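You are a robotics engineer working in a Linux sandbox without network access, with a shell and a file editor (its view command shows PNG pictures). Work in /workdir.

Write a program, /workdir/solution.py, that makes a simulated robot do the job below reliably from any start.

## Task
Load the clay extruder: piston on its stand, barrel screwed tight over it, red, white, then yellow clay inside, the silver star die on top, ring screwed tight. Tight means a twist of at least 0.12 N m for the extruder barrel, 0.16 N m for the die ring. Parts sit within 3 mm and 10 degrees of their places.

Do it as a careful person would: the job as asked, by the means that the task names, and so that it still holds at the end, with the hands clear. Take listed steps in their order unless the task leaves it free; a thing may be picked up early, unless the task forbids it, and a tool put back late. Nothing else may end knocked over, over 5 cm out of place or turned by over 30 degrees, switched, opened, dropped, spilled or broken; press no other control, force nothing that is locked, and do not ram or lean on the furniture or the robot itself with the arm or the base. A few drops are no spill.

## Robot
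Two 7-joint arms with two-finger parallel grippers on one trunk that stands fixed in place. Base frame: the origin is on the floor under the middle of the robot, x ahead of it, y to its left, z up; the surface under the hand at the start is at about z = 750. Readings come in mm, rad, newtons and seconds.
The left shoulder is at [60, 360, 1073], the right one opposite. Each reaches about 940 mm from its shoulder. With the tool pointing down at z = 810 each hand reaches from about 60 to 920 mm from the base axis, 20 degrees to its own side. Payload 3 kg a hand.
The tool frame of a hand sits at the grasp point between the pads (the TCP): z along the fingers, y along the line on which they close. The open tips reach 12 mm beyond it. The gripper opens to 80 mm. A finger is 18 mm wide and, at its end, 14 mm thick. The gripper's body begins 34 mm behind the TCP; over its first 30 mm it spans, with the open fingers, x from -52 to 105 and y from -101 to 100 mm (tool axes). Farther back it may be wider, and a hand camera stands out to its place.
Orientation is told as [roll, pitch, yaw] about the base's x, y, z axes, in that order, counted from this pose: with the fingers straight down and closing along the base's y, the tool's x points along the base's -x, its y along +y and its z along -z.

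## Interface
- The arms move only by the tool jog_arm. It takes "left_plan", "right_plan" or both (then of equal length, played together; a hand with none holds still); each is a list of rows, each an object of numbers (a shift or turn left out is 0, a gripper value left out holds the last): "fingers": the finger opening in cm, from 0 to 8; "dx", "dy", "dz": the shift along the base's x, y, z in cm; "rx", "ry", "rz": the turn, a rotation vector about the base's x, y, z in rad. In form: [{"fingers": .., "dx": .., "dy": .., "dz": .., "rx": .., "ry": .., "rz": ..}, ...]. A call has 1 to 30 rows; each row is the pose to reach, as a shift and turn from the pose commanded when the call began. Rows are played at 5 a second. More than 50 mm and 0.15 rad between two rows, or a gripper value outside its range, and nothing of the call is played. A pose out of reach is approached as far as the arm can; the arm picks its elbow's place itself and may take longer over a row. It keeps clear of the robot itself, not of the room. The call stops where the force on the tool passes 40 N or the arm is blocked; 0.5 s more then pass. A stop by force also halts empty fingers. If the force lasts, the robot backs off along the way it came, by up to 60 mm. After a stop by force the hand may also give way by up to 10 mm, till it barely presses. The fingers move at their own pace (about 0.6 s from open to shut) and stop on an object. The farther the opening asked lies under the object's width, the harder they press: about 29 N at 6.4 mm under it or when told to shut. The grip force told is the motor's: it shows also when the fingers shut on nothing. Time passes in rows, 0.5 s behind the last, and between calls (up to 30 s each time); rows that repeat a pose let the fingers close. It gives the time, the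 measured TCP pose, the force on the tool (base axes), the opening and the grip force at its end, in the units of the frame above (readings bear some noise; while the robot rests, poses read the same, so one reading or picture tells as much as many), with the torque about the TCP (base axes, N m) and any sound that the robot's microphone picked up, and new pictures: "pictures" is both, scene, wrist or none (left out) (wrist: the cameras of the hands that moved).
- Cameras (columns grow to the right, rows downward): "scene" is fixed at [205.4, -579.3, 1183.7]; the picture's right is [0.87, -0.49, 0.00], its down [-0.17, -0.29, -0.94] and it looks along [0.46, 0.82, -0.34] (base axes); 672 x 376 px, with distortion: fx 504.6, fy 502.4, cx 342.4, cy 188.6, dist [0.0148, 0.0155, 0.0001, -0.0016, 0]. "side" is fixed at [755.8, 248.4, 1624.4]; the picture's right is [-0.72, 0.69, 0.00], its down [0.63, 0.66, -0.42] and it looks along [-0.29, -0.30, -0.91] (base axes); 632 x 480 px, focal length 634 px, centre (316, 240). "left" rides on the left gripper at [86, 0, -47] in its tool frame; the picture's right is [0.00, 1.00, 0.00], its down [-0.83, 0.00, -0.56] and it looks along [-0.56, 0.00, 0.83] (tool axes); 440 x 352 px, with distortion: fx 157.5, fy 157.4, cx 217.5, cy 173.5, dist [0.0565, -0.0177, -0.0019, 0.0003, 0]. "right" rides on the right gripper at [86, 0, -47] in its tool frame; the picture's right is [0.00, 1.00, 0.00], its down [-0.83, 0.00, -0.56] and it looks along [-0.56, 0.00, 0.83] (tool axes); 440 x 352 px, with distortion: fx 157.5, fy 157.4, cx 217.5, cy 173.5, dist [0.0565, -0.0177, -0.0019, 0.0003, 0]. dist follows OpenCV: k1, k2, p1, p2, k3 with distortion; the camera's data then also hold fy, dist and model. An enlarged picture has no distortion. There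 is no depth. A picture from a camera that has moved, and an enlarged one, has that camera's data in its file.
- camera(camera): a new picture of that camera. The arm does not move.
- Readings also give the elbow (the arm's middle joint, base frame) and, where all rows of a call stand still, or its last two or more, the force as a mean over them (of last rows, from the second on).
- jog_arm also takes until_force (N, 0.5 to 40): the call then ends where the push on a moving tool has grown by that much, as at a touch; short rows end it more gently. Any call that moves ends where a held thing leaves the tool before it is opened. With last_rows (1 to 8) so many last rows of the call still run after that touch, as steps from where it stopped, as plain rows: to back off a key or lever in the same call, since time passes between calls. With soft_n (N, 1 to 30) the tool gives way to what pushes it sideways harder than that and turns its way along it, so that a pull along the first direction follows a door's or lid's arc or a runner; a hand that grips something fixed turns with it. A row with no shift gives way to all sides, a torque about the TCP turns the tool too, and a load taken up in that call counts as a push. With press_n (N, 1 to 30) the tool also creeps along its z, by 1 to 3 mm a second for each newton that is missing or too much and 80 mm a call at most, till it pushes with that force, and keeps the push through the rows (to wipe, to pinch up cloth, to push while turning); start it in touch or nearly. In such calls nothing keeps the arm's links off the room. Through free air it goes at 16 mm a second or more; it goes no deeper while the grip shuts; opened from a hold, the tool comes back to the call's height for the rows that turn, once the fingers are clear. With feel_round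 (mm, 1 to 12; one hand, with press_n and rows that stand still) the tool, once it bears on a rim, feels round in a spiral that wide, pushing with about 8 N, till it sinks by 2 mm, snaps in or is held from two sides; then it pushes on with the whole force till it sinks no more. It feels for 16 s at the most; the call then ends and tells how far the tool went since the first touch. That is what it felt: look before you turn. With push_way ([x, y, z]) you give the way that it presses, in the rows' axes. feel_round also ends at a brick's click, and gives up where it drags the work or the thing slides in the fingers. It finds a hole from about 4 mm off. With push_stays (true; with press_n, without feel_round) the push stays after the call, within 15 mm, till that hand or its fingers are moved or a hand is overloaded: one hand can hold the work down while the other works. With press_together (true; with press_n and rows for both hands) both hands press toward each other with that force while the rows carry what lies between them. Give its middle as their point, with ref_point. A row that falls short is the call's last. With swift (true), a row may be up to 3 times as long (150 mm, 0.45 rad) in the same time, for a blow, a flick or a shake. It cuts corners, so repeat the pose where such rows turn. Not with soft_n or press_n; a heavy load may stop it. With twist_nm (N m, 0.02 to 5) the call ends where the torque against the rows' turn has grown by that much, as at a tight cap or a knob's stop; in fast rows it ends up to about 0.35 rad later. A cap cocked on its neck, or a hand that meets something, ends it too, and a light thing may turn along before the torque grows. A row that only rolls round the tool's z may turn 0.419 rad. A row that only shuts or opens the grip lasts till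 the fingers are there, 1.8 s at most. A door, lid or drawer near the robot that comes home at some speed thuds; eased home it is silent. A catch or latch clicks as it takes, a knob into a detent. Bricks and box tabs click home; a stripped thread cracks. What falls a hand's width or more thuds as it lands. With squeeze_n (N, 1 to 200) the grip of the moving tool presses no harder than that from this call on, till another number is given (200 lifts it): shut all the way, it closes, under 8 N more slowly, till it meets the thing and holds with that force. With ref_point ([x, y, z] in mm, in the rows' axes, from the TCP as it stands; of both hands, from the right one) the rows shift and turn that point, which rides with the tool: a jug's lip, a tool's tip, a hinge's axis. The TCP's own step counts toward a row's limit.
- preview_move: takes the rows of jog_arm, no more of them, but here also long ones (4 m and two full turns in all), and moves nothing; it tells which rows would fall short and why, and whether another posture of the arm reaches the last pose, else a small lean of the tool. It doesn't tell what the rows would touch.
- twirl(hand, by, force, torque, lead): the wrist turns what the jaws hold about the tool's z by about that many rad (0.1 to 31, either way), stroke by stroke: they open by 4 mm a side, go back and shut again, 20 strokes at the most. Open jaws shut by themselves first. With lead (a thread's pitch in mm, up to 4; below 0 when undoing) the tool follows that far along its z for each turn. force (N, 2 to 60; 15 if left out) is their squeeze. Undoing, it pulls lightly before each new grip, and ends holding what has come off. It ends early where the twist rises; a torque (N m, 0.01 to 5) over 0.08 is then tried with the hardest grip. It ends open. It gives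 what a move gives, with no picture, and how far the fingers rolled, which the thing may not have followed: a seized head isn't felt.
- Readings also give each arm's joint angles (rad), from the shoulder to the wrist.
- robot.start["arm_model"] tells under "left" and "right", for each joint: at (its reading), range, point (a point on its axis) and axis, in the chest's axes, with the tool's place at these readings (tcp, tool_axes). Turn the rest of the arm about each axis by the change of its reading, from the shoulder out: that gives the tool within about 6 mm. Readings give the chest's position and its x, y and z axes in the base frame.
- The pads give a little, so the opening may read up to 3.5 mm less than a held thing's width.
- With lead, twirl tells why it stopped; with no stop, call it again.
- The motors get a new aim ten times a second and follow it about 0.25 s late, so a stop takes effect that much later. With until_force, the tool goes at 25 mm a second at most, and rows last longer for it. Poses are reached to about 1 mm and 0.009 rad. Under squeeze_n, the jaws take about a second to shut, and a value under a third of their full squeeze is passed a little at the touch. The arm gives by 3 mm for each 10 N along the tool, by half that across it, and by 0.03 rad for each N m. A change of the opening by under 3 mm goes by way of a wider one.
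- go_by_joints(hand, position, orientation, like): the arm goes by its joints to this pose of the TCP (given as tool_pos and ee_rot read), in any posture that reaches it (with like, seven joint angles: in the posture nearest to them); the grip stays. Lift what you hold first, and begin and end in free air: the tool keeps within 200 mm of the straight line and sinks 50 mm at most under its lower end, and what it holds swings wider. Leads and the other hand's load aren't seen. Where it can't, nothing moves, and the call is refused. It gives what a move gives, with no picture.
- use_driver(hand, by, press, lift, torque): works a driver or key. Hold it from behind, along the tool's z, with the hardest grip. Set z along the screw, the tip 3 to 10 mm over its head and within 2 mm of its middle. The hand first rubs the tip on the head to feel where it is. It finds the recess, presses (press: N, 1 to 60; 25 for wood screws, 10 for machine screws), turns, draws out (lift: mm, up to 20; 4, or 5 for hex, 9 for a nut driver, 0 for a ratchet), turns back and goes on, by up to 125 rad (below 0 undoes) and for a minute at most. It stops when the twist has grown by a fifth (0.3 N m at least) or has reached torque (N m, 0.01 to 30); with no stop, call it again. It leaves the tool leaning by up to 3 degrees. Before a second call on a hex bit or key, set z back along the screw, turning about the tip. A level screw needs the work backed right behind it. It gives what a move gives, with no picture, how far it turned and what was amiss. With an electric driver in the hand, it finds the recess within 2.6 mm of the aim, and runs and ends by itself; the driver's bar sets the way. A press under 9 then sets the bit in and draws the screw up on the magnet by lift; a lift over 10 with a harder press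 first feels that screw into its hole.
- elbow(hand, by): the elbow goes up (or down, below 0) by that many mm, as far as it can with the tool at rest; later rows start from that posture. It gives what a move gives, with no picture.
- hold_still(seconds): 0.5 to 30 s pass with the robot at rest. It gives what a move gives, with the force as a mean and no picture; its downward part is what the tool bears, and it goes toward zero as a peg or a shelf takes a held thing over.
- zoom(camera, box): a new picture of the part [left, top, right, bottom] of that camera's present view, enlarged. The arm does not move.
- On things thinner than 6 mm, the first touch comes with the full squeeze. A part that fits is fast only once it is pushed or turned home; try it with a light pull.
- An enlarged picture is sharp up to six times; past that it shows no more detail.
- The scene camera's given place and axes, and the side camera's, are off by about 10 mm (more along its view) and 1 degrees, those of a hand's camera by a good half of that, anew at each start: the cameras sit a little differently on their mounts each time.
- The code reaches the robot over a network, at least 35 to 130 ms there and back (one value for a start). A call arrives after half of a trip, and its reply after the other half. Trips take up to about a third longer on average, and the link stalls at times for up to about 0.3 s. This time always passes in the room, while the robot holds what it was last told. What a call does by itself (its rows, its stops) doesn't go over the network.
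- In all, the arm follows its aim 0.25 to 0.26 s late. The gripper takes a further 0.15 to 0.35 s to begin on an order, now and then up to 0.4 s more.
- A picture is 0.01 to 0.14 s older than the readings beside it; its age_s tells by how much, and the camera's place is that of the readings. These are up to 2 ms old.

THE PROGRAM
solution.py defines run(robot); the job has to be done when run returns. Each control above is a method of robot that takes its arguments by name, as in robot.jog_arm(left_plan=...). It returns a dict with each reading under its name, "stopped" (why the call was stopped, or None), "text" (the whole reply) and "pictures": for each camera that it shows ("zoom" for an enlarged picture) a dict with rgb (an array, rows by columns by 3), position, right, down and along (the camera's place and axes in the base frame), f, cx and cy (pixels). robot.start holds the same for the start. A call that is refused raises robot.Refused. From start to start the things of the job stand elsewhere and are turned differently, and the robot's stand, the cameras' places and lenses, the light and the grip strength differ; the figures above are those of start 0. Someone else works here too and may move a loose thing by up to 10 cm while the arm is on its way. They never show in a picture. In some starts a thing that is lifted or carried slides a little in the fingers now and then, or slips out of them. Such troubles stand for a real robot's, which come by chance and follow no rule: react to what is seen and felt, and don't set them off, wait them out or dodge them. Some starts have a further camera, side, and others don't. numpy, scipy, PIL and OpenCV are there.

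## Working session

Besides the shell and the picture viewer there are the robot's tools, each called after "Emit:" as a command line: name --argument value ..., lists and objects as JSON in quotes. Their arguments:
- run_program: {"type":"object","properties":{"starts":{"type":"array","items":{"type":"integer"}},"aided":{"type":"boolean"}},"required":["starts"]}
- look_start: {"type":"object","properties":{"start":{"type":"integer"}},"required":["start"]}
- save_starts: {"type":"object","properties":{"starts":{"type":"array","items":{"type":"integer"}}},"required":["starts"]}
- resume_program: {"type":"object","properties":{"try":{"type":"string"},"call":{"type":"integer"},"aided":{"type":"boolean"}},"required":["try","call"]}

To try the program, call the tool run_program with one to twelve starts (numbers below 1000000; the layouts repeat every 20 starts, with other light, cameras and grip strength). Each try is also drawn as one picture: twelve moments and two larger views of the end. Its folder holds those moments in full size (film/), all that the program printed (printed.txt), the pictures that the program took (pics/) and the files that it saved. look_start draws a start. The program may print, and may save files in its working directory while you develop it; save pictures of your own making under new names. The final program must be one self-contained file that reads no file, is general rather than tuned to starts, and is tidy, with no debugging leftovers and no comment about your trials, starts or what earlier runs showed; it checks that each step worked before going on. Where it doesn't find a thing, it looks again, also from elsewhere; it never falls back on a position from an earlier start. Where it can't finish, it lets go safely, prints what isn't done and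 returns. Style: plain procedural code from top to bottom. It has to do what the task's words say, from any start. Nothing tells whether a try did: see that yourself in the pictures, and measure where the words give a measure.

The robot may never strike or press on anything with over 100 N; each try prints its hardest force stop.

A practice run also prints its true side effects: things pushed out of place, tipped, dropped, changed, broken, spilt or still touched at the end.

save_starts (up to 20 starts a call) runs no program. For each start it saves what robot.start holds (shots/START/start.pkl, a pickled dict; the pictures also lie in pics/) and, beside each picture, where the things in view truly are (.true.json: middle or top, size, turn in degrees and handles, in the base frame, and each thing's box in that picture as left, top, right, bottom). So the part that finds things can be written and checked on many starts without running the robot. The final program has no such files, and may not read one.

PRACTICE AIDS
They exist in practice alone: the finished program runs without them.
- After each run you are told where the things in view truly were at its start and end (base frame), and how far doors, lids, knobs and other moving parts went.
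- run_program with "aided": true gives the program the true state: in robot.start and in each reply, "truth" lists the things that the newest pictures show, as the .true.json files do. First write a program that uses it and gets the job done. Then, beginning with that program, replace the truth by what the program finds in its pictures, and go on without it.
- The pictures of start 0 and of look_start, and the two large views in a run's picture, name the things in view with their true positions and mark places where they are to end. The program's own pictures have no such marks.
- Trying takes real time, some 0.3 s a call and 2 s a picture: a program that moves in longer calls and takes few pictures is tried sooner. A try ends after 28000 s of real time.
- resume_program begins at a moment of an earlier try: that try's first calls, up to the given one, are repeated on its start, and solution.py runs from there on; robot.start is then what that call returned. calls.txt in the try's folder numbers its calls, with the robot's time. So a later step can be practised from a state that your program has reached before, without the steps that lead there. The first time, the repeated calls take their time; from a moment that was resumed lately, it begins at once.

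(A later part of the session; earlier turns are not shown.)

```bash
cd /workdir/dev/src; cat a_head.py b_move.py
```

```text
"""Load the clay extruder: piston, barrel, red, white and yellow clay, star die, ring.

Lengths are in mm and angles in rad. Every part is a body of revolution, so its pose is
(foot, axes): the middle of its underside and a rotation whose third column is its axis.
"""
from itertools import product

import cv2
import numpy as np
from scipy.optimize import linear_sum_assignment
from scipy.spatial.transform import Rotation as Rot

SIDES = {'left': 1, 'right': -1}
UP = np.array([0.0, 0.0, 1.0])
UPRIGHT = np.eye(3)
ON_SIDE, ON_HEAD = np.pi / 2, np.pi
TOOL_DOWN = np.diag([-1.0, 1.0, -1.0])
CAMERA_AT = np.array([86.0, 0.0, -47.0])
CAMERA_AXES = np.array([[0, -0.8274, -0.5616], [1, 0, 0], [0, -0.5616, 0.8274]])
EASY_POSTURE = [0.0, -0.2, 0.0, 2.35, 0.0, 1.0, 0.0]
REACH = 820.0
TABLE_HEIGHT = 750.0
BOARD_THICKNESS = 9.0
COLLAR_HEIGHT = 85.0

# rims: (radius, height) of the circular edges; walls: (radius, from, to) of the cylinders;
# paint: (radius, height, colour) of circles on the surface; tilts: how it can lie once it has fallen;
# grip, waists: where along its axis it is taken when upright, and when fallen; girth: width at the grip;
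# rest, seat: height of its foot over the stand's collar when it is let go, and when it is home;
# slack: how much higher than rest it may be let go; squeeze: the grip's limit in N;
# turning_grip: where it is held for screwing; twist: the torque in N m that counts as tight;
# hue: the logarithms of its red over green and its green over blue.
STAND = dict(rims=[(16.5, 0), (16.5, -18.5), (11, 0), (11, 7)],
             walls=[(16.5, -18.5, 0), (11, 0, 7.2), (3, 8, 16)],
             paint=[(14, 0, 'teal'), (7, 8, 'grey')], height=16, grip=0)
SLUG = dict(rims=[(10.35, 15.2), (10.4, 1.1)], walls=[(10.42, 1.1, 15.2)], height=16, tilts=[ON_SIDE],
            grip=19, waists=[8], girth=21, squeeze=15, rest=73.3, slack=2.5)
PARTS = {
    'piston': dict(rims=[(10.03, 14), (10.83, 13.2), (10.85, 8.8), (10.95, 6.5), (10.9, 1), (3.3, 0)],
                   walls=[(10.8, 1, 13.2)], height=14, tilts=[ON_SIDE, ON_HEAD],
                   paint=[(6, 14, 'yellow'), (10.85, 7.6, 'dark'), (8, 0, 'yellow'), (3.3, 0, 'edge')],
                   grip=14.5, waists=[7], girth=21.8, squeeze=200, rest=8, seat=8, slack=1.5),
    'barrel': dict(rims=[(11.33, 79), (13.1, 79), (15.05, 69), (15, 0), (11.3, 0)],
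                   walls=[(15, 0, 69), (13.7, 69, 78.5)], height=79, tilts=[ON_SIDE, ON_HEAD],
                   paint=[(12.3, 79, 'teal'), (14.4, 69, 'teal'), (15, 40, 'teal'), (13, 0, 'teal')],
                   grip=58, waists=[58, 42, 26], girth=30, squeeze=200, rest=5, seat=0, slack=2.5,
                   turning_grip=60, twist=0.12),
    'red clay': dict(SLUG, paint=[(6, 16, 'red'), (10.4, 9, 'red')], hue=(0.6, 0), seat=22),
    'white clay': dict(SLUG, paint=[(1, 16, 'white'), (6, 16, 'white'), (10.4, 9, 'grey')], hue=(0, 0), seat=38),
    'yellow clay': dict(SLUG, paint=[(6, 16, 'yellow'), (10.4, 9, 'yellow')], hue=(0.15, 0.7), seat=54),
    'star die': dict(rims=[(7.03, 22), (7.48, 8), (13.2, 8), (13.1, 5.9), (11, 0)],
                     walls=[(7.48, 8, 21.6), (13.15, 5.9, 8), (11, 0, 5.9)], height=22, tilts=[1.22, 1.96, ON_HEAD],
                     paint=[(10.5, 8, 'grey'), (6.2, 22, 'grey'), (9.5, 0, 'grey')],
                     grip=22, waists=[7], girth=15, squeeze=200, rest=73, seat=73, slack=1.5),
    'ring': dict(rims=[(8.52, 14), (15.5, 14), (17.5, 11.3), (17.75, 0.3), (13.9, 0)],
                 walls=[(17.7, 0.3, 11.3), (15.5, 11.3, 14)], height=14, tilts=[ON_SIDE, ON_HEAD],
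                 paint=[(10.5, 14, 'teal'), (14.5, 14, 'teal'), (17.7, 6, 'teal'), (16, 0, 'teal')],
                 grip=14.5, waists=[7], girth=35.4, squeeze=200, rest=76.3, seat=71, slack=1.5,
                 turning_grip=11, twist=0.16),
}
THINGS = {**PARTS, 'square die': dict(PARTS['star die'], paint=[(10.5, 8, 'black'), (6.2, 22, 'black')])}

state = {}      # the robot and its newest readings
aims = {}       # per hand: the pose it was last told to take
mounts = {}     # per hand: place and axes of its camera in the tool frame
world = {}      # the stand, the loose things around it and the parts already fitted


class Setback(Exception):
    """A step didn't go as it should."""


# ---------------------------------------------------------------- moving

def call(name, **arguments):
    try:
        reply = getattr(state['robot'], name)(**arguments)
    except state['robot'].Refused as refusal:
        raise Setback(f'{name} was refused: {refusal}')
    state['now'].update(reply)
    return reply


def attitude(pose):
    """A hand's turn: its yaw about the vertical, then its lean as a rotation vector."""
    return Rot.from_euler('z', pose['yaw']) * Rot.from_rotvec(pose['lean'])


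def measured(hand):
    """The TCP and the tool's axes as they read."""
    turn = Rot.from_euler('xyz', state['now'][hand + '_ee_rot'])
    return np.array(state['now'][hand + '_tool_pos']), turn.as_matrix() @ TOOL_DOWN


def from_shoulder(hand, point):
    """Level distance and bearing of a point from the hand's shoulder."""
    x, y = point[:2] - np.array(state['arms'][hand]['point'][0][:2])
    return np.hypot(x, y), np.arctan2(y, x)


def wrist_sign(hand):
    return np.sign(state['wrist_sign'][hand])


def yaw_range(hand, point):
    """The yaws that the wrist can take over a point, with a margin."""
    low, high = np.sort(wrist_sign(hand) * np.array(state['arms'][hand]['range'][6]))
    return from_shoulder(hand, point)[1] + np.array([low + 0.35, high - 0.35])


def strain(hand, pose):
    """How awkward a pose is for the arm: stretched far out, or with the hand in line with the forearm."""
    pointing = attitude(pose).apply(-UP)
    stretch, bearing = from_shoulder(hand, pose['pos'] - 250 * pointing)
    forearm = Rot.from_euler('yz', [-1.0, bearing]).apply(-UP)
    return max(stretch - 775, 0) / 10 + 3 * max(0.8 - np.arccos(forearm @ pointing), 0)


def aim_as_measured(hand):
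    tcp = measured(hand)[0]
    roll, pitch, yaw = state['now'][hand + '_ee_rot']
    wound = from_shoulder(hand, tcp)[1] + wrist_sign(hand) * state['now'][hand + '_joint angles'][6]
    yaw += 2 * np.pi * round((wound - yaw) / (2 * np.pi))
    aims[hand] = dict(pos=tcp, yaw=yaw, lean=Rot.from_euler('xy', [roll, pitch]).as_rotvec())


def play(hand, poses, fingers, options):
    """Send one call's rows. Returns why it was cut short, or None."""
    start, rows = aims[hand], []
    for pose in poses:
        turn = (attitude(pose) * attitude(start).inv()).as_rotvec()
        values = [*(pose['pos'] - start['pos']) / 10, *turn]
        rows.append(dict(zip(('dx', 'dy', 'dz', 'rx', 'ry', 'rz'), map(float, values))))
    if fingers is not None:
        rows[0]['fingers'] = float(fingers) / 10
    stopped = call('jog_arm', **{hand + '_plan': rows}, **options)['stopped']
    miss = measured(hand)[0] - poses[-1]['pos']
    travelled = np.linalg.norm(poses[-1]['pos'] - start['pos']) > 12
    if stopped or 'press_n' in options or travelled and np.linalg.norm(miss) > 3:
        aim_as_measured(hand)
        if not stopped:
            # A pressing hand is aimed below where it stands.
            aims[hand]['pos'] += 0.5 * options.get('press_n', 0) * measured(hand)[1][:, 2]
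    else:
        # Each arrival is a little off by chance, so the readings correct the aim only in part.
        aims[hand] = dict(poses[-1], pos=poses[-1]['pos'] + 0.3 * travelled * miss)
    if not stopped and travelled and np.linalg.norm(miss) > 12:
        return 'the arm fell short'
    return stopped


def attempt(hand, *goals, fingers=None, step=45.0, roll=0.4, rest=1, **options):
    """Go through the goals, each a dict of pos, yaw or lean. Returns why it stopped, or None."""
    last, poses = aims[hand], []
    for number, goal in enumerate(goals, 1):
        only_rolls = set(goal) == {'yaw'} and np.linalg.norm(last['lean']) < 0.02
        goal = {**last, **goal}
        length = np.linalg.norm(goal['pos'] - last['pos'])
        angle = abs(goal['yaw'] - last['yaw']) + np.linalg.norm(goal['lean'] - last['lean'])
        count = int(np.ceil(max(length / step, angle / (roll if only_rolls else 0.14), 1)))
        shares = np.arange(1.0, count + 1) / count
        if number == len(goals) and not options and (length > 8 * count or angle > 0.08 * count):
            shares = np.append(shares[:-1], 1 - np.array([0.35, 0.1, 0]) / count)
        poses += [{key: last[key] + (goal[key] - last[key]) * share for key in last} for share in shares]
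        last = goal
    poses += [last] * rest
    for first in range(0, len(poses), 30):
        stopped = play(hand, poses[first:first + 30], fingers, options)
        if stopped:
            return stopped
    return None


def move(hand, *goals, **options):
    """Like attempt, for moves that nothing should stop."""
    stopped = attempt(hand, *goals, **options)
    if stopped:
        raise Setback(stopped)


def at_height(point, height):
    return np.array([point[0], point[1], height])


def safe_height():
    """A TCP height at which the fingers and what they hold pass over everything."""
    hang = max(PARTS[world['held']]['grip'], 25) if world['held'] else 12
    return world['stand'][2] + assembly()['height'] + hang + 25


def travel(hand, pos, yaw, lean=np.zeros(3), fingers=None):
    """Go up, across and down to a pose; a steep lean is given up for the way across."""
    here = aims[hand]['pos']
    height = max(safe_height(), min(here[2], pos[2]))
    goals = [dict(pos=at_height(here, height))] if here[2] < height else []
    across = dict(pos=at_height(pos, max(height, pos[2])), yaw=yaw)
    if max(np.linalg.norm(lean), np.linalg.norm(aims[hand]['lean'])) > 0.3:
        goals += [dict(lean=np.zeros(3)), across, dict(lean=lean)]
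    else:
        goals += [dict(across, lean=lean)]
    move(hand, *goals, dict(pos=pos), fingers=fingers)


def elbow_has_strayed(hand):
    return abs(state['now'][hand + '_joint angles'][2]) > 0.55


def park(hand):
    """Take the hand to its own side, with the elbow up."""
    spot = np.array([530.0, 390.0 * SIDES[hand], TABLE_HEIGHT + 300])
    if np.linalg.norm(aims[hand]['pos'] - spot) > 10:
        travel(hand, spot, 0.0)
    if elbow_has_strayed(hand):
        call('go_by_joints', hand=hand, position=spot.tolist(), orientation=[0.0, 0.0, 0.0], like=EASY_POSTURE)
        aim_as_measured(hand)


def make_room(hand):
    """Take the other hand out of this one's way."""
    park('right' if hand == 'left' else 'left')


def nearer_hand(point):
    return min(SIDES, key=lambda hand: from_shoulder(hand, point)[0])


def working_yaw(hand):
    """The yaw at the stand that has the camera on the hand's own side."""
    return from_shoulder(hand, world['stand'])[1] - 1.75 * SIDES[hand]
```

```bash
cd /workdir/dev/src; cat e_work.py
```

```text
# ---------------------------------------------------------------- picking up

def block(xs, ys, zs):
    """Points about 8 mm apart that fill a box."""
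    steps = [np.linspace(low, high, int((high - low) / 8) + 2) for low, high in (xs, ys, zs)]
    return np.stack(np.meshgrid(*steps), -1).reshape(-1, 3)


def skin(shape, pose):
    """Points on a shape's walls."""
    rings = [circle(radius, height, 16) for radius, low, high in shape['walls']
             for height in np.linspace(low, high, int((high - low) / 10) + 2)]
    return pose[0] + np.vstack(rings) @ pose[1].T


def obstacles(name):
    """Points on the stand (plate, column, crank, extruder) and on all loose things but the named one."""
    frame = [block((-40, 50), (-55, 55), (8, 11)), block((-12, 50), (-12, 12), (11, COLLAR_HEIGHT)),
             block((-39, -27), (-6, 6), (11, 46))]
    frame = Rot.from_euler('z', world['turn']).apply(np.vstack(frame)) + at_height(world['stand'], board_height())
    loose = [skin(THINGS[other], pose) for other, pose in world['loose'].items() if other != name]
    return np.vstack([frame, skin(*stand_body()), *loose])


def surroundings(name, spot):
    """The obstacles near a spot, with a layer for whatever lies behind and beside the parts' area."""
    low, high = world['area']
    layer = table_grid(spot, board_height() + 16, (160, 160))[::8, ::8].reshape(-1, 3)
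    outside = (layer[:, 0] > high[0] + 40) | (layer[:, 1] < low[1] - 60) | (layer[:, 1] > high[1] + 60)
    points = np.vstack([obstacles(name), layer[outside & (np.linalg.norm(layer - spot, axis=1) > 60)]])
    reach = np.where(points[:, 2] > board_height() + 60, 400, 170)
    return points[np.linalg.norm((points - spot)[:, :2], axis=1) < reach]


def hand_boxes(hand, opening):
    """The hand as boxes in its tool frame: x, y and z from and to, and the gap that is comfortable."""
    half, side = opening / 2, SIDES[hand]
    return np.array([
        (-9.5, 9.5, -half - 14, half + 14, -8, 12.5, 8),        # fingertips
        (-12, 12, -half - 27, half + 27, -34, -8, 8),           # fingers
        (-26, 26, -102, 102, -135, -34, 16),                    # body
        (-56, 0, -19, 19, -110, -40, 16),                       # box at the back
        (0, 114, -19, 19, -110, -44, 16),                       # camera
        (-45, 45, -20, 20, -200, -105, 16),                     # wrist
        (-37, 37, *sorted((-40 * side, 62 * side)), -200, -105, 16),
        (-30, 30, *sorted((0, 97 * side)), -200, -118, 16),
        (-90, 90, -90, 90, -360, -200, 16)])


def clearance(boxes, pose, points):
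    """The least gap between a hand's boxes and the points, as a share of what is comfortable."""
    tool = attitude(pose).as_matrix() @ TOOL_DOWN
    local = ((points - pose['pos']) @ tool)[:, None]
    beyond = np.maximum(boxes[:, 0:6:2] - local, local - boxes[:, 1:6:2])
    gaps = np.linalg.norm(np.maximum(beyond, 0), axis=2) + np.minimum(beyond.max(2), 0)
    return (gaps / boxes[:, 6]).min(initial=1.0)


def hand_drop(hand, pitch):
    """How far under the TCP the hand's lowest corner is when it leans by this pitch."""
    boxes = hand_boxes(hand, 0)
    return (np.max(-boxes[:, :2] * np.sin(pitch), 1) + boxes[:, 5] * np.cos(pitch)).max()


def is_upright(pose):
    return tilt_of(pose) < 0.08


def by_its_ends(pose, direction):
    return abs(pose[1][:, 2] @ direction) > 0.7


def width_along(part, pose, direction):
    """How wide the part is for fingers that close in this direction."""
    if is_upright(pose):
        return part['girth']
    return part['height'] if by_its_ends(pose, direction) else 2 * max(part['rims'])[0]


def righting(hand, part, hold):
    """How best to put a held part down: the hand's pitch, the TCP's height, and the quarter turns then left to do."""
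    choices = []
    for pitch in np.arange(-26, 27) * 0.05:
        tool = Rot.from_euler('y', pitch).as_matrix() @ TOOL_DOWN
        pose = tool @ hold[0], tool @ hold[1]
        hang, drop = -lowest_point(part, pose), hand_drop(hand, pitch)
        tilt = tilt_of(pose) if ON_HEAD in part['tilts'] else min(tilt_of(pose), np.pi - tilt_of(pose))
        turns = round(tilt / ON_SIDE)
        askew = abs(tilt - turns * ON_SIDE)
        if drop < hang + 1 and askew < np.arctan2(part['girth'], part['height']) - 0.15 or pitch == 0:
            choices.append((turns + askew, pitch, max(hang + 0.5, drop + 3)))
    left, pitch, height = min(choices)
    return pitch, height, left


def drawn_in(pose, way):
    """A part's pose once fingers that meet it askew or off their middle have closed on it."""
    turn, pivot = Rot.from_euler('z', way['skew']).as_matrix(), on_axis(pose, way['waist'])
    shift = Rot.from_euler('z', way['yaw']).apply([0, way['shift'], 0])
    return pivot + shift + turn @ (pose[0] - pivot), turn @ pose[1]


def grasp_pose(hand, part, pose, way):
    """The hand's pose that has the part between the pads, with the hand clear of the ground."""
    grasp = dict(yaw=way['yaw'], lean=np.array([0, way['pitch'], 0]))
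    if is_upright(pose):
        return dict(grasp, pos=on_axis(pose, part['grip'] + 5 * abs(way['pitch'])))
    tool = attitude(grasp).as_matrix() @ TOOL_DOWN
    point, ground = on_axis(pose, way['waist']), lowest_point(part, pose)
    if by_its_ends(pose, tool[:, 1]):
        # Near the rim, since the middle may be hollow.
        point = point - tool[:, 2] * (part['girth'] / 2 - 7)
    if np.linalg.norm((point - world['stand'])[:2]) < 20 and ground > world['stand'][2] - 10:
        ground = world['stand'][2] + assembly()['height']
    height = max(point[2], ground + hand_drop(hand, way['pitch']) + 2, pose[0][2] - 18)
    return dict(grasp, pos=point + tool[:, 2] * (height - point[2]) / tool[2, 2])


def ways_to_take(hand, part, pose, cramped):
    """The ways in which the fingers can meet a part: squarely, or if it is cramped, askew and off their middle."""
    low, high = yaw_range(hand, pose[0])
    yaws, skews = np.arange(low, high, 0.1), [0]
    if np.sin(tilt_of(pose)) > 0.12:
        either_way = part['height'] < 20 and abs(tilt_of(pose) - ON_SIDE) < 0.15
        yaws = np.arctan2(pose[1][1, 2], pose[1][0, 2]) + np.pi * np.arange(-2, 2.1, 0.5 if either_way else 1)
        skews = np.linspace(-0.75, 0.75, 7) if cramped else [0]
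    waists = part['waists'][:1 if is_upright(pose) else None]
    shifts = (-22, -12, 0, 12, 22) if cramped else [0]
    for yaw, skew, shift, pitch, waist in product(yaws, skews, shifts, (-0.42, -0.2, 0, 0.2, 0.4, 0.6), waists):
        way = dict(yaw=yaw + skew, skew=skew, shift=shift, pitch=pitch, waist=waist)
        way['width'] = width_along(part, pose, Rot.from_euler('z', yaw).apply([0, 1, 0]))
        way['span'] = min(way['width'] / np.cos(skew) + 22 * np.tan(abs(skew)),
                          np.hypot(2 * max(part['rims'])[0], part['height']))
        way['opening'] = way['span'] + 2 * abs(shift) + 10
        if low <= way['yaw'] <= high and way['opening'] <= 80:
            yield way


def count_inside(part, pose, points):
    x, y, z = ((points - pose[0]) @ pose[1]).T
    return np.sum((np.hypot(x, y) < max(part['rims'])[0] + 2) & (z > 1) & (z < part['height'] + 2))


def rate_grasp(hand, name, way, points):
    """The room that a way to take the part has to spare, less its ado; None if it has no room."""
    part, found = PARTS[name], world['loose'][name]
    pose = drawn_in(found, way)
    grasp, boxes = grasp_pose(hand, part, pose, way), hand_boxes(hand, way['opening'])
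    room = clearance(boxes, grasp, points)
    if room < 0.1 or clearance(boxes[2:], grasp, skin(part, found)) < 0.1:
        return None
    effort = strain(hand, grasp) + strain(hand, dict(pos=world['stand'], yaw=0, lean=np.zeros(3)))
    effort += from_shoulder(hand, pose[0])[0] / 1000 + 0.03 * abs(way['yaw'] - working_yaw(hand))
    effort += 0.3 * sum(other == hand and abs(yaw - way['yaw']) < 0.5 for other, yaw in world['tried'])
    effort += abs(way['skew']) + abs(way['shift']) / 40
    effort += 3 * (count_inside(part, pose, points) > count_inside(part, found, points))
    if is_upright(pose):
        return room - effort - 2 * abs(way['pitch'])
    tool = attitude(grasp).as_matrix() @ TOOL_DOWN
    return room - effort - 1.5 * righting(hand, part, ((pose[0] - grasp['pos']) @ tool, tool.T @ pose[1]))[2]


def plan_grasp(name):
    """The best hand and way to take the part."""
    part, pose = PARTS[name], world['loose'][name]
    points = surroundings(name, on_axis(pose, part['height'] / 2))
    for cramped in (False, True):
        choices = [(rate_grasp(hand, name, way, points), hand, way)
                   for hand in SIDES for way in ways_to_take(hand, part, pose, cramped)]
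        choices = [choice for choice in choices if choice[0] is not None]
        if choices:
            _, hand, way = max(choices, key=lambda choice: choice[0])
            world['tried'].append((hand, way['yaw']))
            return hand, way
    raise Setback(f'there is no room for the hand at the {name}')


def check_neighbours(hand, name):
    """From above the part: the things around it must still be where they were seen."""
    spot = world['loose'][name][0]
    view = look(hand, spot, 220)
    bodies = {other: (THINGS[other], pose) for other, pose in world['loose'].items()}
    for other, (shape, pose) in bodies.items():
        around = [stand_body()] + [body for key, body in bodies.items() if key != other]
        rim = on_axis(pose, shape['height']) + circle(15, 0, 8)
        in_sight = in_picture(view, project(view, rim)).all() and unhidden(rim, camera_of(view)[0], around).all()
        if other != name and in_sight and np.linalg.norm(pose[0] - spot) < 120:
            if recognise([view], shape, pose, (3, 0, 0), around)[0] < 0.15:
                raise Setback(f'the {other} has been moved')


def look_at(hand, part, pose):
    return look(hand, on_axis(pose, part['height'] / 2), max(1.25 * part['height'], 2 * part['girth'], 48))


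def measure_closely(hand, name):
    """The pose of an upright part under the hand. It must not look more like another, or itself upside down."""
    part, before = PARTS[name], world['loose'][name]
    views = [look_at(hand, part, before)]
    score, pose = recognise(views, part, before, (10, 5, 0), [stand_body()])
    rivals = [(THINGS[other], before) for other in look_alikes(name)]
    rivals += [(part, resting(part, before[0], ON_HEAD, 0))] * (ON_HEAD in part['tilts'])
    if score < max([0.45] + [recognise(views, *rival, (10, 0, 0), [stand_body()])[0] for rival in rivals]):
        raise Setback(f'the {name} is not as it was seen')
    return pose


def approach(hand, name, grasp, opening):
    """Bring the open hand close over the part, slowly where it is among taller things."""
    pose = world['loose'][name]
    make_room(hand)
    if elbow_has_strayed(hand):
        park(hand)
    close = max(pose[0][2], on_axis(pose, PARTS[name]['height'])[2], grasp['pos'][2] - 3) + 28
    high = max(safe_height(), board_height() + 150, close + 20)
    travel(hand, at_height(grasp['pos'], high), grasp['yaw'], grasp['lean'], fingers=opening)
    if len(world['tried']) < 3:
        check_neighbours(hand, name)
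    tallest = board_height() + max(THINGS[other]['height'] for other in world['loose'])
    move(hand, dict(pos=at_height(grasp['pos'], max(close, tallest + 20))))
    if close < tallest + 20:
        move(hand, dict(pos=at_height(grasp['pos'], close)), step=5, until_force=6)


def check_holding(hand, width, widest=0):
    opening = state['now'][hand + '_width']
    if not width - 4.5 < opening < max(width, widest) + 1.5:
        raise Setback(f'the fingers are {opening} mm apart')


def in_tool_frame(hand, pose):
    tcp, tool = measured(hand)
    return (pose[0] - tcp) @ tool, tool.T @ pose[1]


def in_base_frame(hand, pose):
    tcp, tool = measured(hand)
    return tcp + tool @ pose[0], tool @ pose[1]


def pick(name):
    """Take hold of the part. Returns the hand."""
    part, pose = PARTS[name], world['loose'][name]
    hand, way = plan_grasp(name)
    world['opening'] = way['width'] + 10
    approach(hand, name, grasp_pose(hand, part, drawn_in(pose, way), way), way['opening'])
    if is_upright(pose):
        pose = measure_closely(hand, name)
    gap = lowest_point(part, pose) - board_height()
    if abs(gap) < 2.5:
        pose = pose[0] - UP * gap, pose[1]
    pose = drawn_in(pose, way)
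    pos = grasp_pose(hand, part, pose, way)['pos']
    if attempt(hand, dict(pos=at_height(pos, aims[hand]['pos'][2] - 8)), dict(pos=pos), step=5, until_force=6):
        if aims[hand]['pos'][2] > pos[2] + 6:
            raise Setback(f'the fingers meet something on their way to the {name}')
        move(hand, dict(pos=aims[hand]['pos'] + UP))
    move(hand, fingers=0, rest=2, squeeze_n=part['squeeze'])
    check_holding(hand, way['width'], way['span'])
    if is_upright(pose):
        pose, share = fit([look_at(hand, part, pose)], part, pose, (3, 0, 0), 2)
        if share < 0.4:
            raise Setback(f'the {name} does not sit well between the fingers')
    world['held'], world['hold'] = name, in_tool_frame(hand, pose)
    return hand


def let_go(hand):
    world['held'] = None
    move(hand, fingers=np.clip(state['now'][hand + '_width'] + 11, world['opening'], 80), rest=2)


def set_down(hand):
    """Put the held part on a free spot, as near to upright as the hand can lean there."""
    name = world['held']
    pitch, height, _ = righting(hand, PARTS[name], world['hold'])
    low, high = world['area']
    spots = table_grid((low + high) / 2, board_height() + height, (high - low) / 2 - 10)
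    choices = []
    for spot in spots[::8, ::8].reshape(-1, 3):
        points = surroundings(name, spot)
        space = np.linalg.norm((points - spot)[:, :2], axis=1).min(initial=100)
        apart = np.linalg.norm((spot - world['stand'])[:2])
        for yaw in np.arange(*yaw_range(hand, spot), 0.3) if space > 35 else ():
            pose = dict(pos=spot, yaw=yaw, lean=np.array([0, pitch, 0]))
            room = clearance(hand_boxes(hand, state['now'][hand + '_width'] + 11), pose, points)
            if room > 0.3:
                effort = strain(hand, pose) + from_shoulder(hand, spot)[0] / 1000
                choices.append((room + space / 100 + min(apart, 140) / 200 - effort, pose))
    if not choices:
        raise Setback(f'there is no room to put the {name} down')
    pose = max(choices, key=lambda choice: choice[0])[1]
    travel(hand, pose['pos'] + 15 * UP, pose['yaw'], pose['lean'])
    attempt(hand, dict(pos=pose['pos']), step=3, until_force=4)
    let_go(hand)
    move(hand, dict(pos=at_height(pose['pos'], safe_height())), rest=0)


# ---------------------------------------------------------------- putting in place

def check_hold(hand, most, others=()):
    """Look at the held part and note a slide of up to most mm between the fingers. Returns its foot."""
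    part = PARTS[world['held']]
    check_holding(hand, part['girth'])
    pose = in_base_frame(hand, world['hold'])
    view = look_at(hand, part, pose)
    share = fit([view], part, pose, (0.15, 0.15, 0), 0, others)[1]
    slides = [fit([view], part, (pose[0] - UP * drop, pose[1]), (0.15, 2, 0), 0, others)
              for drop in np.arange(-6, most, 1.5)]
    slid, slid_share = max(slides, key=lambda slide: slide[1])
    if slid_share > share + 0.08:
        pose, share = slid, slid_share
        world['hold'] = in_tool_frame(hand, pose)
    if share < 0.3:
        raise Setback(f"the {world['held']} has turned between the fingers")
    return pose[0]


def holding_upright(foot, yaw):
    """The hand's pose that has the held part upright with its foot at this point."""
    axis = TOOL_DOWN @ world['hold'][1][:, 2]
    pose = dict(yaw=yaw, lean=np.cross(axis, UP) / np.sinc(np.arccos(min(axis[2], 1)) / np.pi))
    return dict(pose, pos=foot - attitude(pose).apply(TOOL_DOWN @ world['hold'][0]))


def locate_stand(hand):
    """Measure the stand's axis by its top, past the part that hangs over it. Returns whether it is there."""
    shape, pose = stand_body()
    held = [(PARTS[world['held']], in_base_frame(hand, world['hold']))]
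    view = look(hand, pose[0] + UP * (shape['height'] - 12), 60)
    pose, share = fit([view], shape, pose, (5, 0, 0), 8, held)
    if share > 0.45:
        world['stand'] = pose[0]
    return share > 0.45


def centre_over_stand(hand, height, yaw):
    """Bring the held part's foot onto the stand's axis at this height over the collar."""
    for nudge in range(4):
        foot = world['stand'] + UP * (height + 1.5 * (nudge % 2))
        move(hand, holding_upright(foot, yaw), step=10)
        miss = (in_base_frame(hand, world['hold'])[0] - foot) * [1, 1, 0]
        if np.linalg.norm(miss) < 0.55:
            return
        aims[hand]['pos'] = aims[hand]['pos'] + 0.6 * miss


def insert(hand, name):
    """Lower the held part onto or into the extruder; where it catches on a rim, look and aim again."""
    part, yaw, top = PARTS[name], working_yaw(hand), assembly()['height']
    for trial in range(4):
        make_room(hand)
        travel(hand, **holding_upright(world['stand'] + UP * (top + 20), yaw))
        check_hold(hand, 13)
        if not locate_stand(hand):
            find_stand()
            continue
        centre_over_stand(hand, top + 2, yaw)
        way = in_base_frame(hand, world['hold'])[0][2] - world['stand'][2] - part['rest']
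        stopped = attempt(hand, dict(pos=aims[hand]['pos'] - UP * way), step=1.0, until_force=4)
        check_holding(hand, part['girth'])
        if 'clay' in name and not stopped:
            return
        entered = in_base_frame(hand, world['hold'])[0][2] - world['stand'][2] < top - 1.2
        if 'clay' not in name or entered or trial > 1:
            attempt(hand, rest=8, press_n=5)
        foot = check_hold(hand, 5, [stand_body()])
        if foot[2] - world['stand'][2] < part['rest'] + part['slack']:
            world['stand'][:2] = foot[:2]
            return
        move(hand, dict(pos=aims[hand]['pos'] + UP * (world['stand'][2] + top + 20 - foot[2])), step=10)
    raise Setback(f'the {name} does not go in')


def turn_until(hand, yaw, roll, torque):
    """Turn the held part clockwise, pushing so that the stand stays put. Returns whether the torque stopped it."""
    stopped = attempt(hand, dict(yaw=yaw), roll=roll, rest=0, press_n=10, twist_nm=torque)
    if stopped and 'torque' not in stopped:
        raise Setback(stopped)
    return bool(stopped)


def screw(hand, name):
    """Run the part down its thread in quick strokes; once it is snug, tighten it slowly."""
    part = PARTS[name]
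    low, high = yaw_range(hand, world['stand'])
    centre = world['stand'] + UP * (part['seat'] + part['turning_grip'])
    if np.linalg.norm(aims[hand]['pos'] - centre) > 20:
        travel(hand, centre + 40 * UP, high, fingers=part['girth'] + 10)
    snug, margin = False, 0.14
    for _ in range(12):
        move(hand, dict(pos=centre, lean=np.zeros(3)), dict(yaw=high), step=10)
        move(hand, fingers=0, squeeze_n=200)
        check_holding(hand, part['girth'])
        if not snug:
            snug = turn_until(hand, low, 0.3, 0.08)
        elif turn_until(hand, high - 1.15, 0.04, part['twist'] + margin):
            let_go(hand)
            return
        else:
            snug, margin = False, 0.06
        let_go(hand)
    raise Setback(f'the {name} does not come tight')


def look_at_top(hand, name):
    """Two pictures of the extruder's top: from the side, and from straight above."""
    part, views = PARTS[name], []
    top = world['stand'] + UP * max(assembly()['height'], part['seat'] + part['height'])
    make_room(hand)
    for offset in ((0, 0, 42), (86, 0, 42)):
        travel(hand, *pose_for_view(hand, top, offset, -1.75), fingers=60)
        views.append(look(hand, top - UP * 5, 64))
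    return views


def height_over_seat(views, name):
    """How high over its seat the part stands, upright on the stand's axis; None if it doesn't."""
    part = PARTS[name]
    seat = world['stand'] + UP * part['seat']
    if 'clay' in name:
        pose, share = fit(views[1:], part, (seat, UPRIGHT), (2, 3, 0), 3)
        middle = project(views[1], on_axis(pose, part['height']) + circle(4, 0, 24))
        red, green, blue = np.median(sample(views[1]['smooth'], middle[None])[0], 0)
        inside = np.linalg.norm(np.subtract((red - green, green - blue), part['hue'])) < 0.3
        return 0.0 if inside and share > 0.5 and abs(pose[0][2] - seat[2]) < 7 else None
    pose, share = fit(views, part, (seat, UPRIGHT), (2, 4, 0.1), 7)
    if share * np.mean([colour_match(view, part, pose) for view in views]) < 0.4 or tilt_of(pose) > 0.08:
        return None
    return pose[0][2] - seat[2] if np.linalg.norm((pose[0] - seat)[:2]) < 5 else None


def confirm_seated(hand, name):
    views = look_at_top(hand, name)
    height = height_over_seat(views, name)
    if height is None or abs(height) > 1.8:
        raise Setback(f'the {name} is not on its seat')
    world['fitted'].append(name)
    world['stand'] = fit(views, *stand_body(), (3, 0, 0), 4)[0][0]


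# ---------------------------------------------------------------- the job

def empty_hands():
    """Put down what is carried, and let go of anything else."""
    for hand in SIDES:
        aim_as_measured(hand)
        gripping = state['now'][hand + '_finger_force'] > 2
        if gripping and world['held'] and state['now'][hand + '_width'] > 5:
            if elbow_has_strayed(hand):
                park(hand)
            set_down(hand)
        elif gripping:
            let_go(hand)
    world['held'] = None


def take_stock(name):
    """Find out afresh where the part is. Returns whether it already rests in its place on the stand."""
    part = PARTS[name]
    empty_hands()
    views = look_at_top(nearer_hand(world['stand']), name)
    height = height_over_seat(views, name)
    if height is not None and -1.8 < height < part['rest'] - part['seat'] + 1.8:
        return True
    score, pose = examine(views, part, world['stand'] + UP * (assembly()['height'] - 4))
    if score > 0.5:
        world['loose'][name] = pose
        return False
    if not confirm_stand(world['stand']):
        find_stand()
    search(name)
    return False


def load(name):
    """Fit one part, trying again after setbacks; one that has fallen over or is hard to get at is put right first."""
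    world['tried'] = []
    for trial in range(16):
        try:
            hand = nearer_hand(world['stand'])
            if not (trial and take_stock(name)):
                if name not in world['loose']:
                    search(name)
                hand = pick(name)
                if not is_upright(world['loose'][name]) or np.linalg.norm(aims[hand]['lean']) > 0.3:
                    set_down(hand)
                    continue
                insert(hand, name)
                let_go(hand)
            world['loose'].pop(name, None)
            if 'twist' in PARTS[name]:
                screw(hand, name)
            confirm_seated(hand, name)
            return
        except Setback as reason:
            print(f'Setback with the {name}: {reason}')
    raise Setback(f'the {name} could not be fitted')


def begin(robot):
    state.update(robot=robot, now=dict(robot.start), arms=robot.start['arm_model'], lenses=robot.start['pictures'])
    state['wrist_sign'] = {hand: state['arms'][hand]['axis'][6][2] for hand in SIDES}
    world.update(stand=np.array([0, 0, TABLE_HEIGHT + BOARD_THICKNESS + COLLAR_HEIGHT]),
                 loose={}, fitted=[], held=None, opening=0)
    for hand in SIDES:
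        mounts[hand] = CAMERA_AT, CAMERA_AXES
        aim_as_measured(hand)


def prepare():
    """Find the stand, measure both hand cameras against it and map the loose things."""
    for _ in range(3):
        try:
            find_stand()
            first, second = sorted(SIDES, key=lambda hand: abs(aims[hand]['pos'][1]))
            calibrate(first, 10)
            calibrate(second, 0)
            survey()
            for name in PARTS:
                if name not in world['loose']:
                    search(name)
            return
        except Setback as reason:
            print(f'Setback while looking round: {reason}')
    raise Setback('the stand and the parts could not all be found')


def withdraw():
    """Leave nothing in the hands and take them clear."""
    for _ in range(3):
        try:
            empty_hands()
            for hand in SIDES:
                park(hand)
            return
        except Setback as reason:
            print(f'Setback while withdrawing: {reason}')


def run(robot):
    begin(robot)
    try:
        prepare()
        for name in PARTS:
            load(name)
        print('The extruder is loaded.')
    except Setback as reason:
        missing = ', '.join(name for name in PARTS if name not in world['fitted'])
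        print(f'Not done: {missing} ({reason}).')
    withdraw()
```

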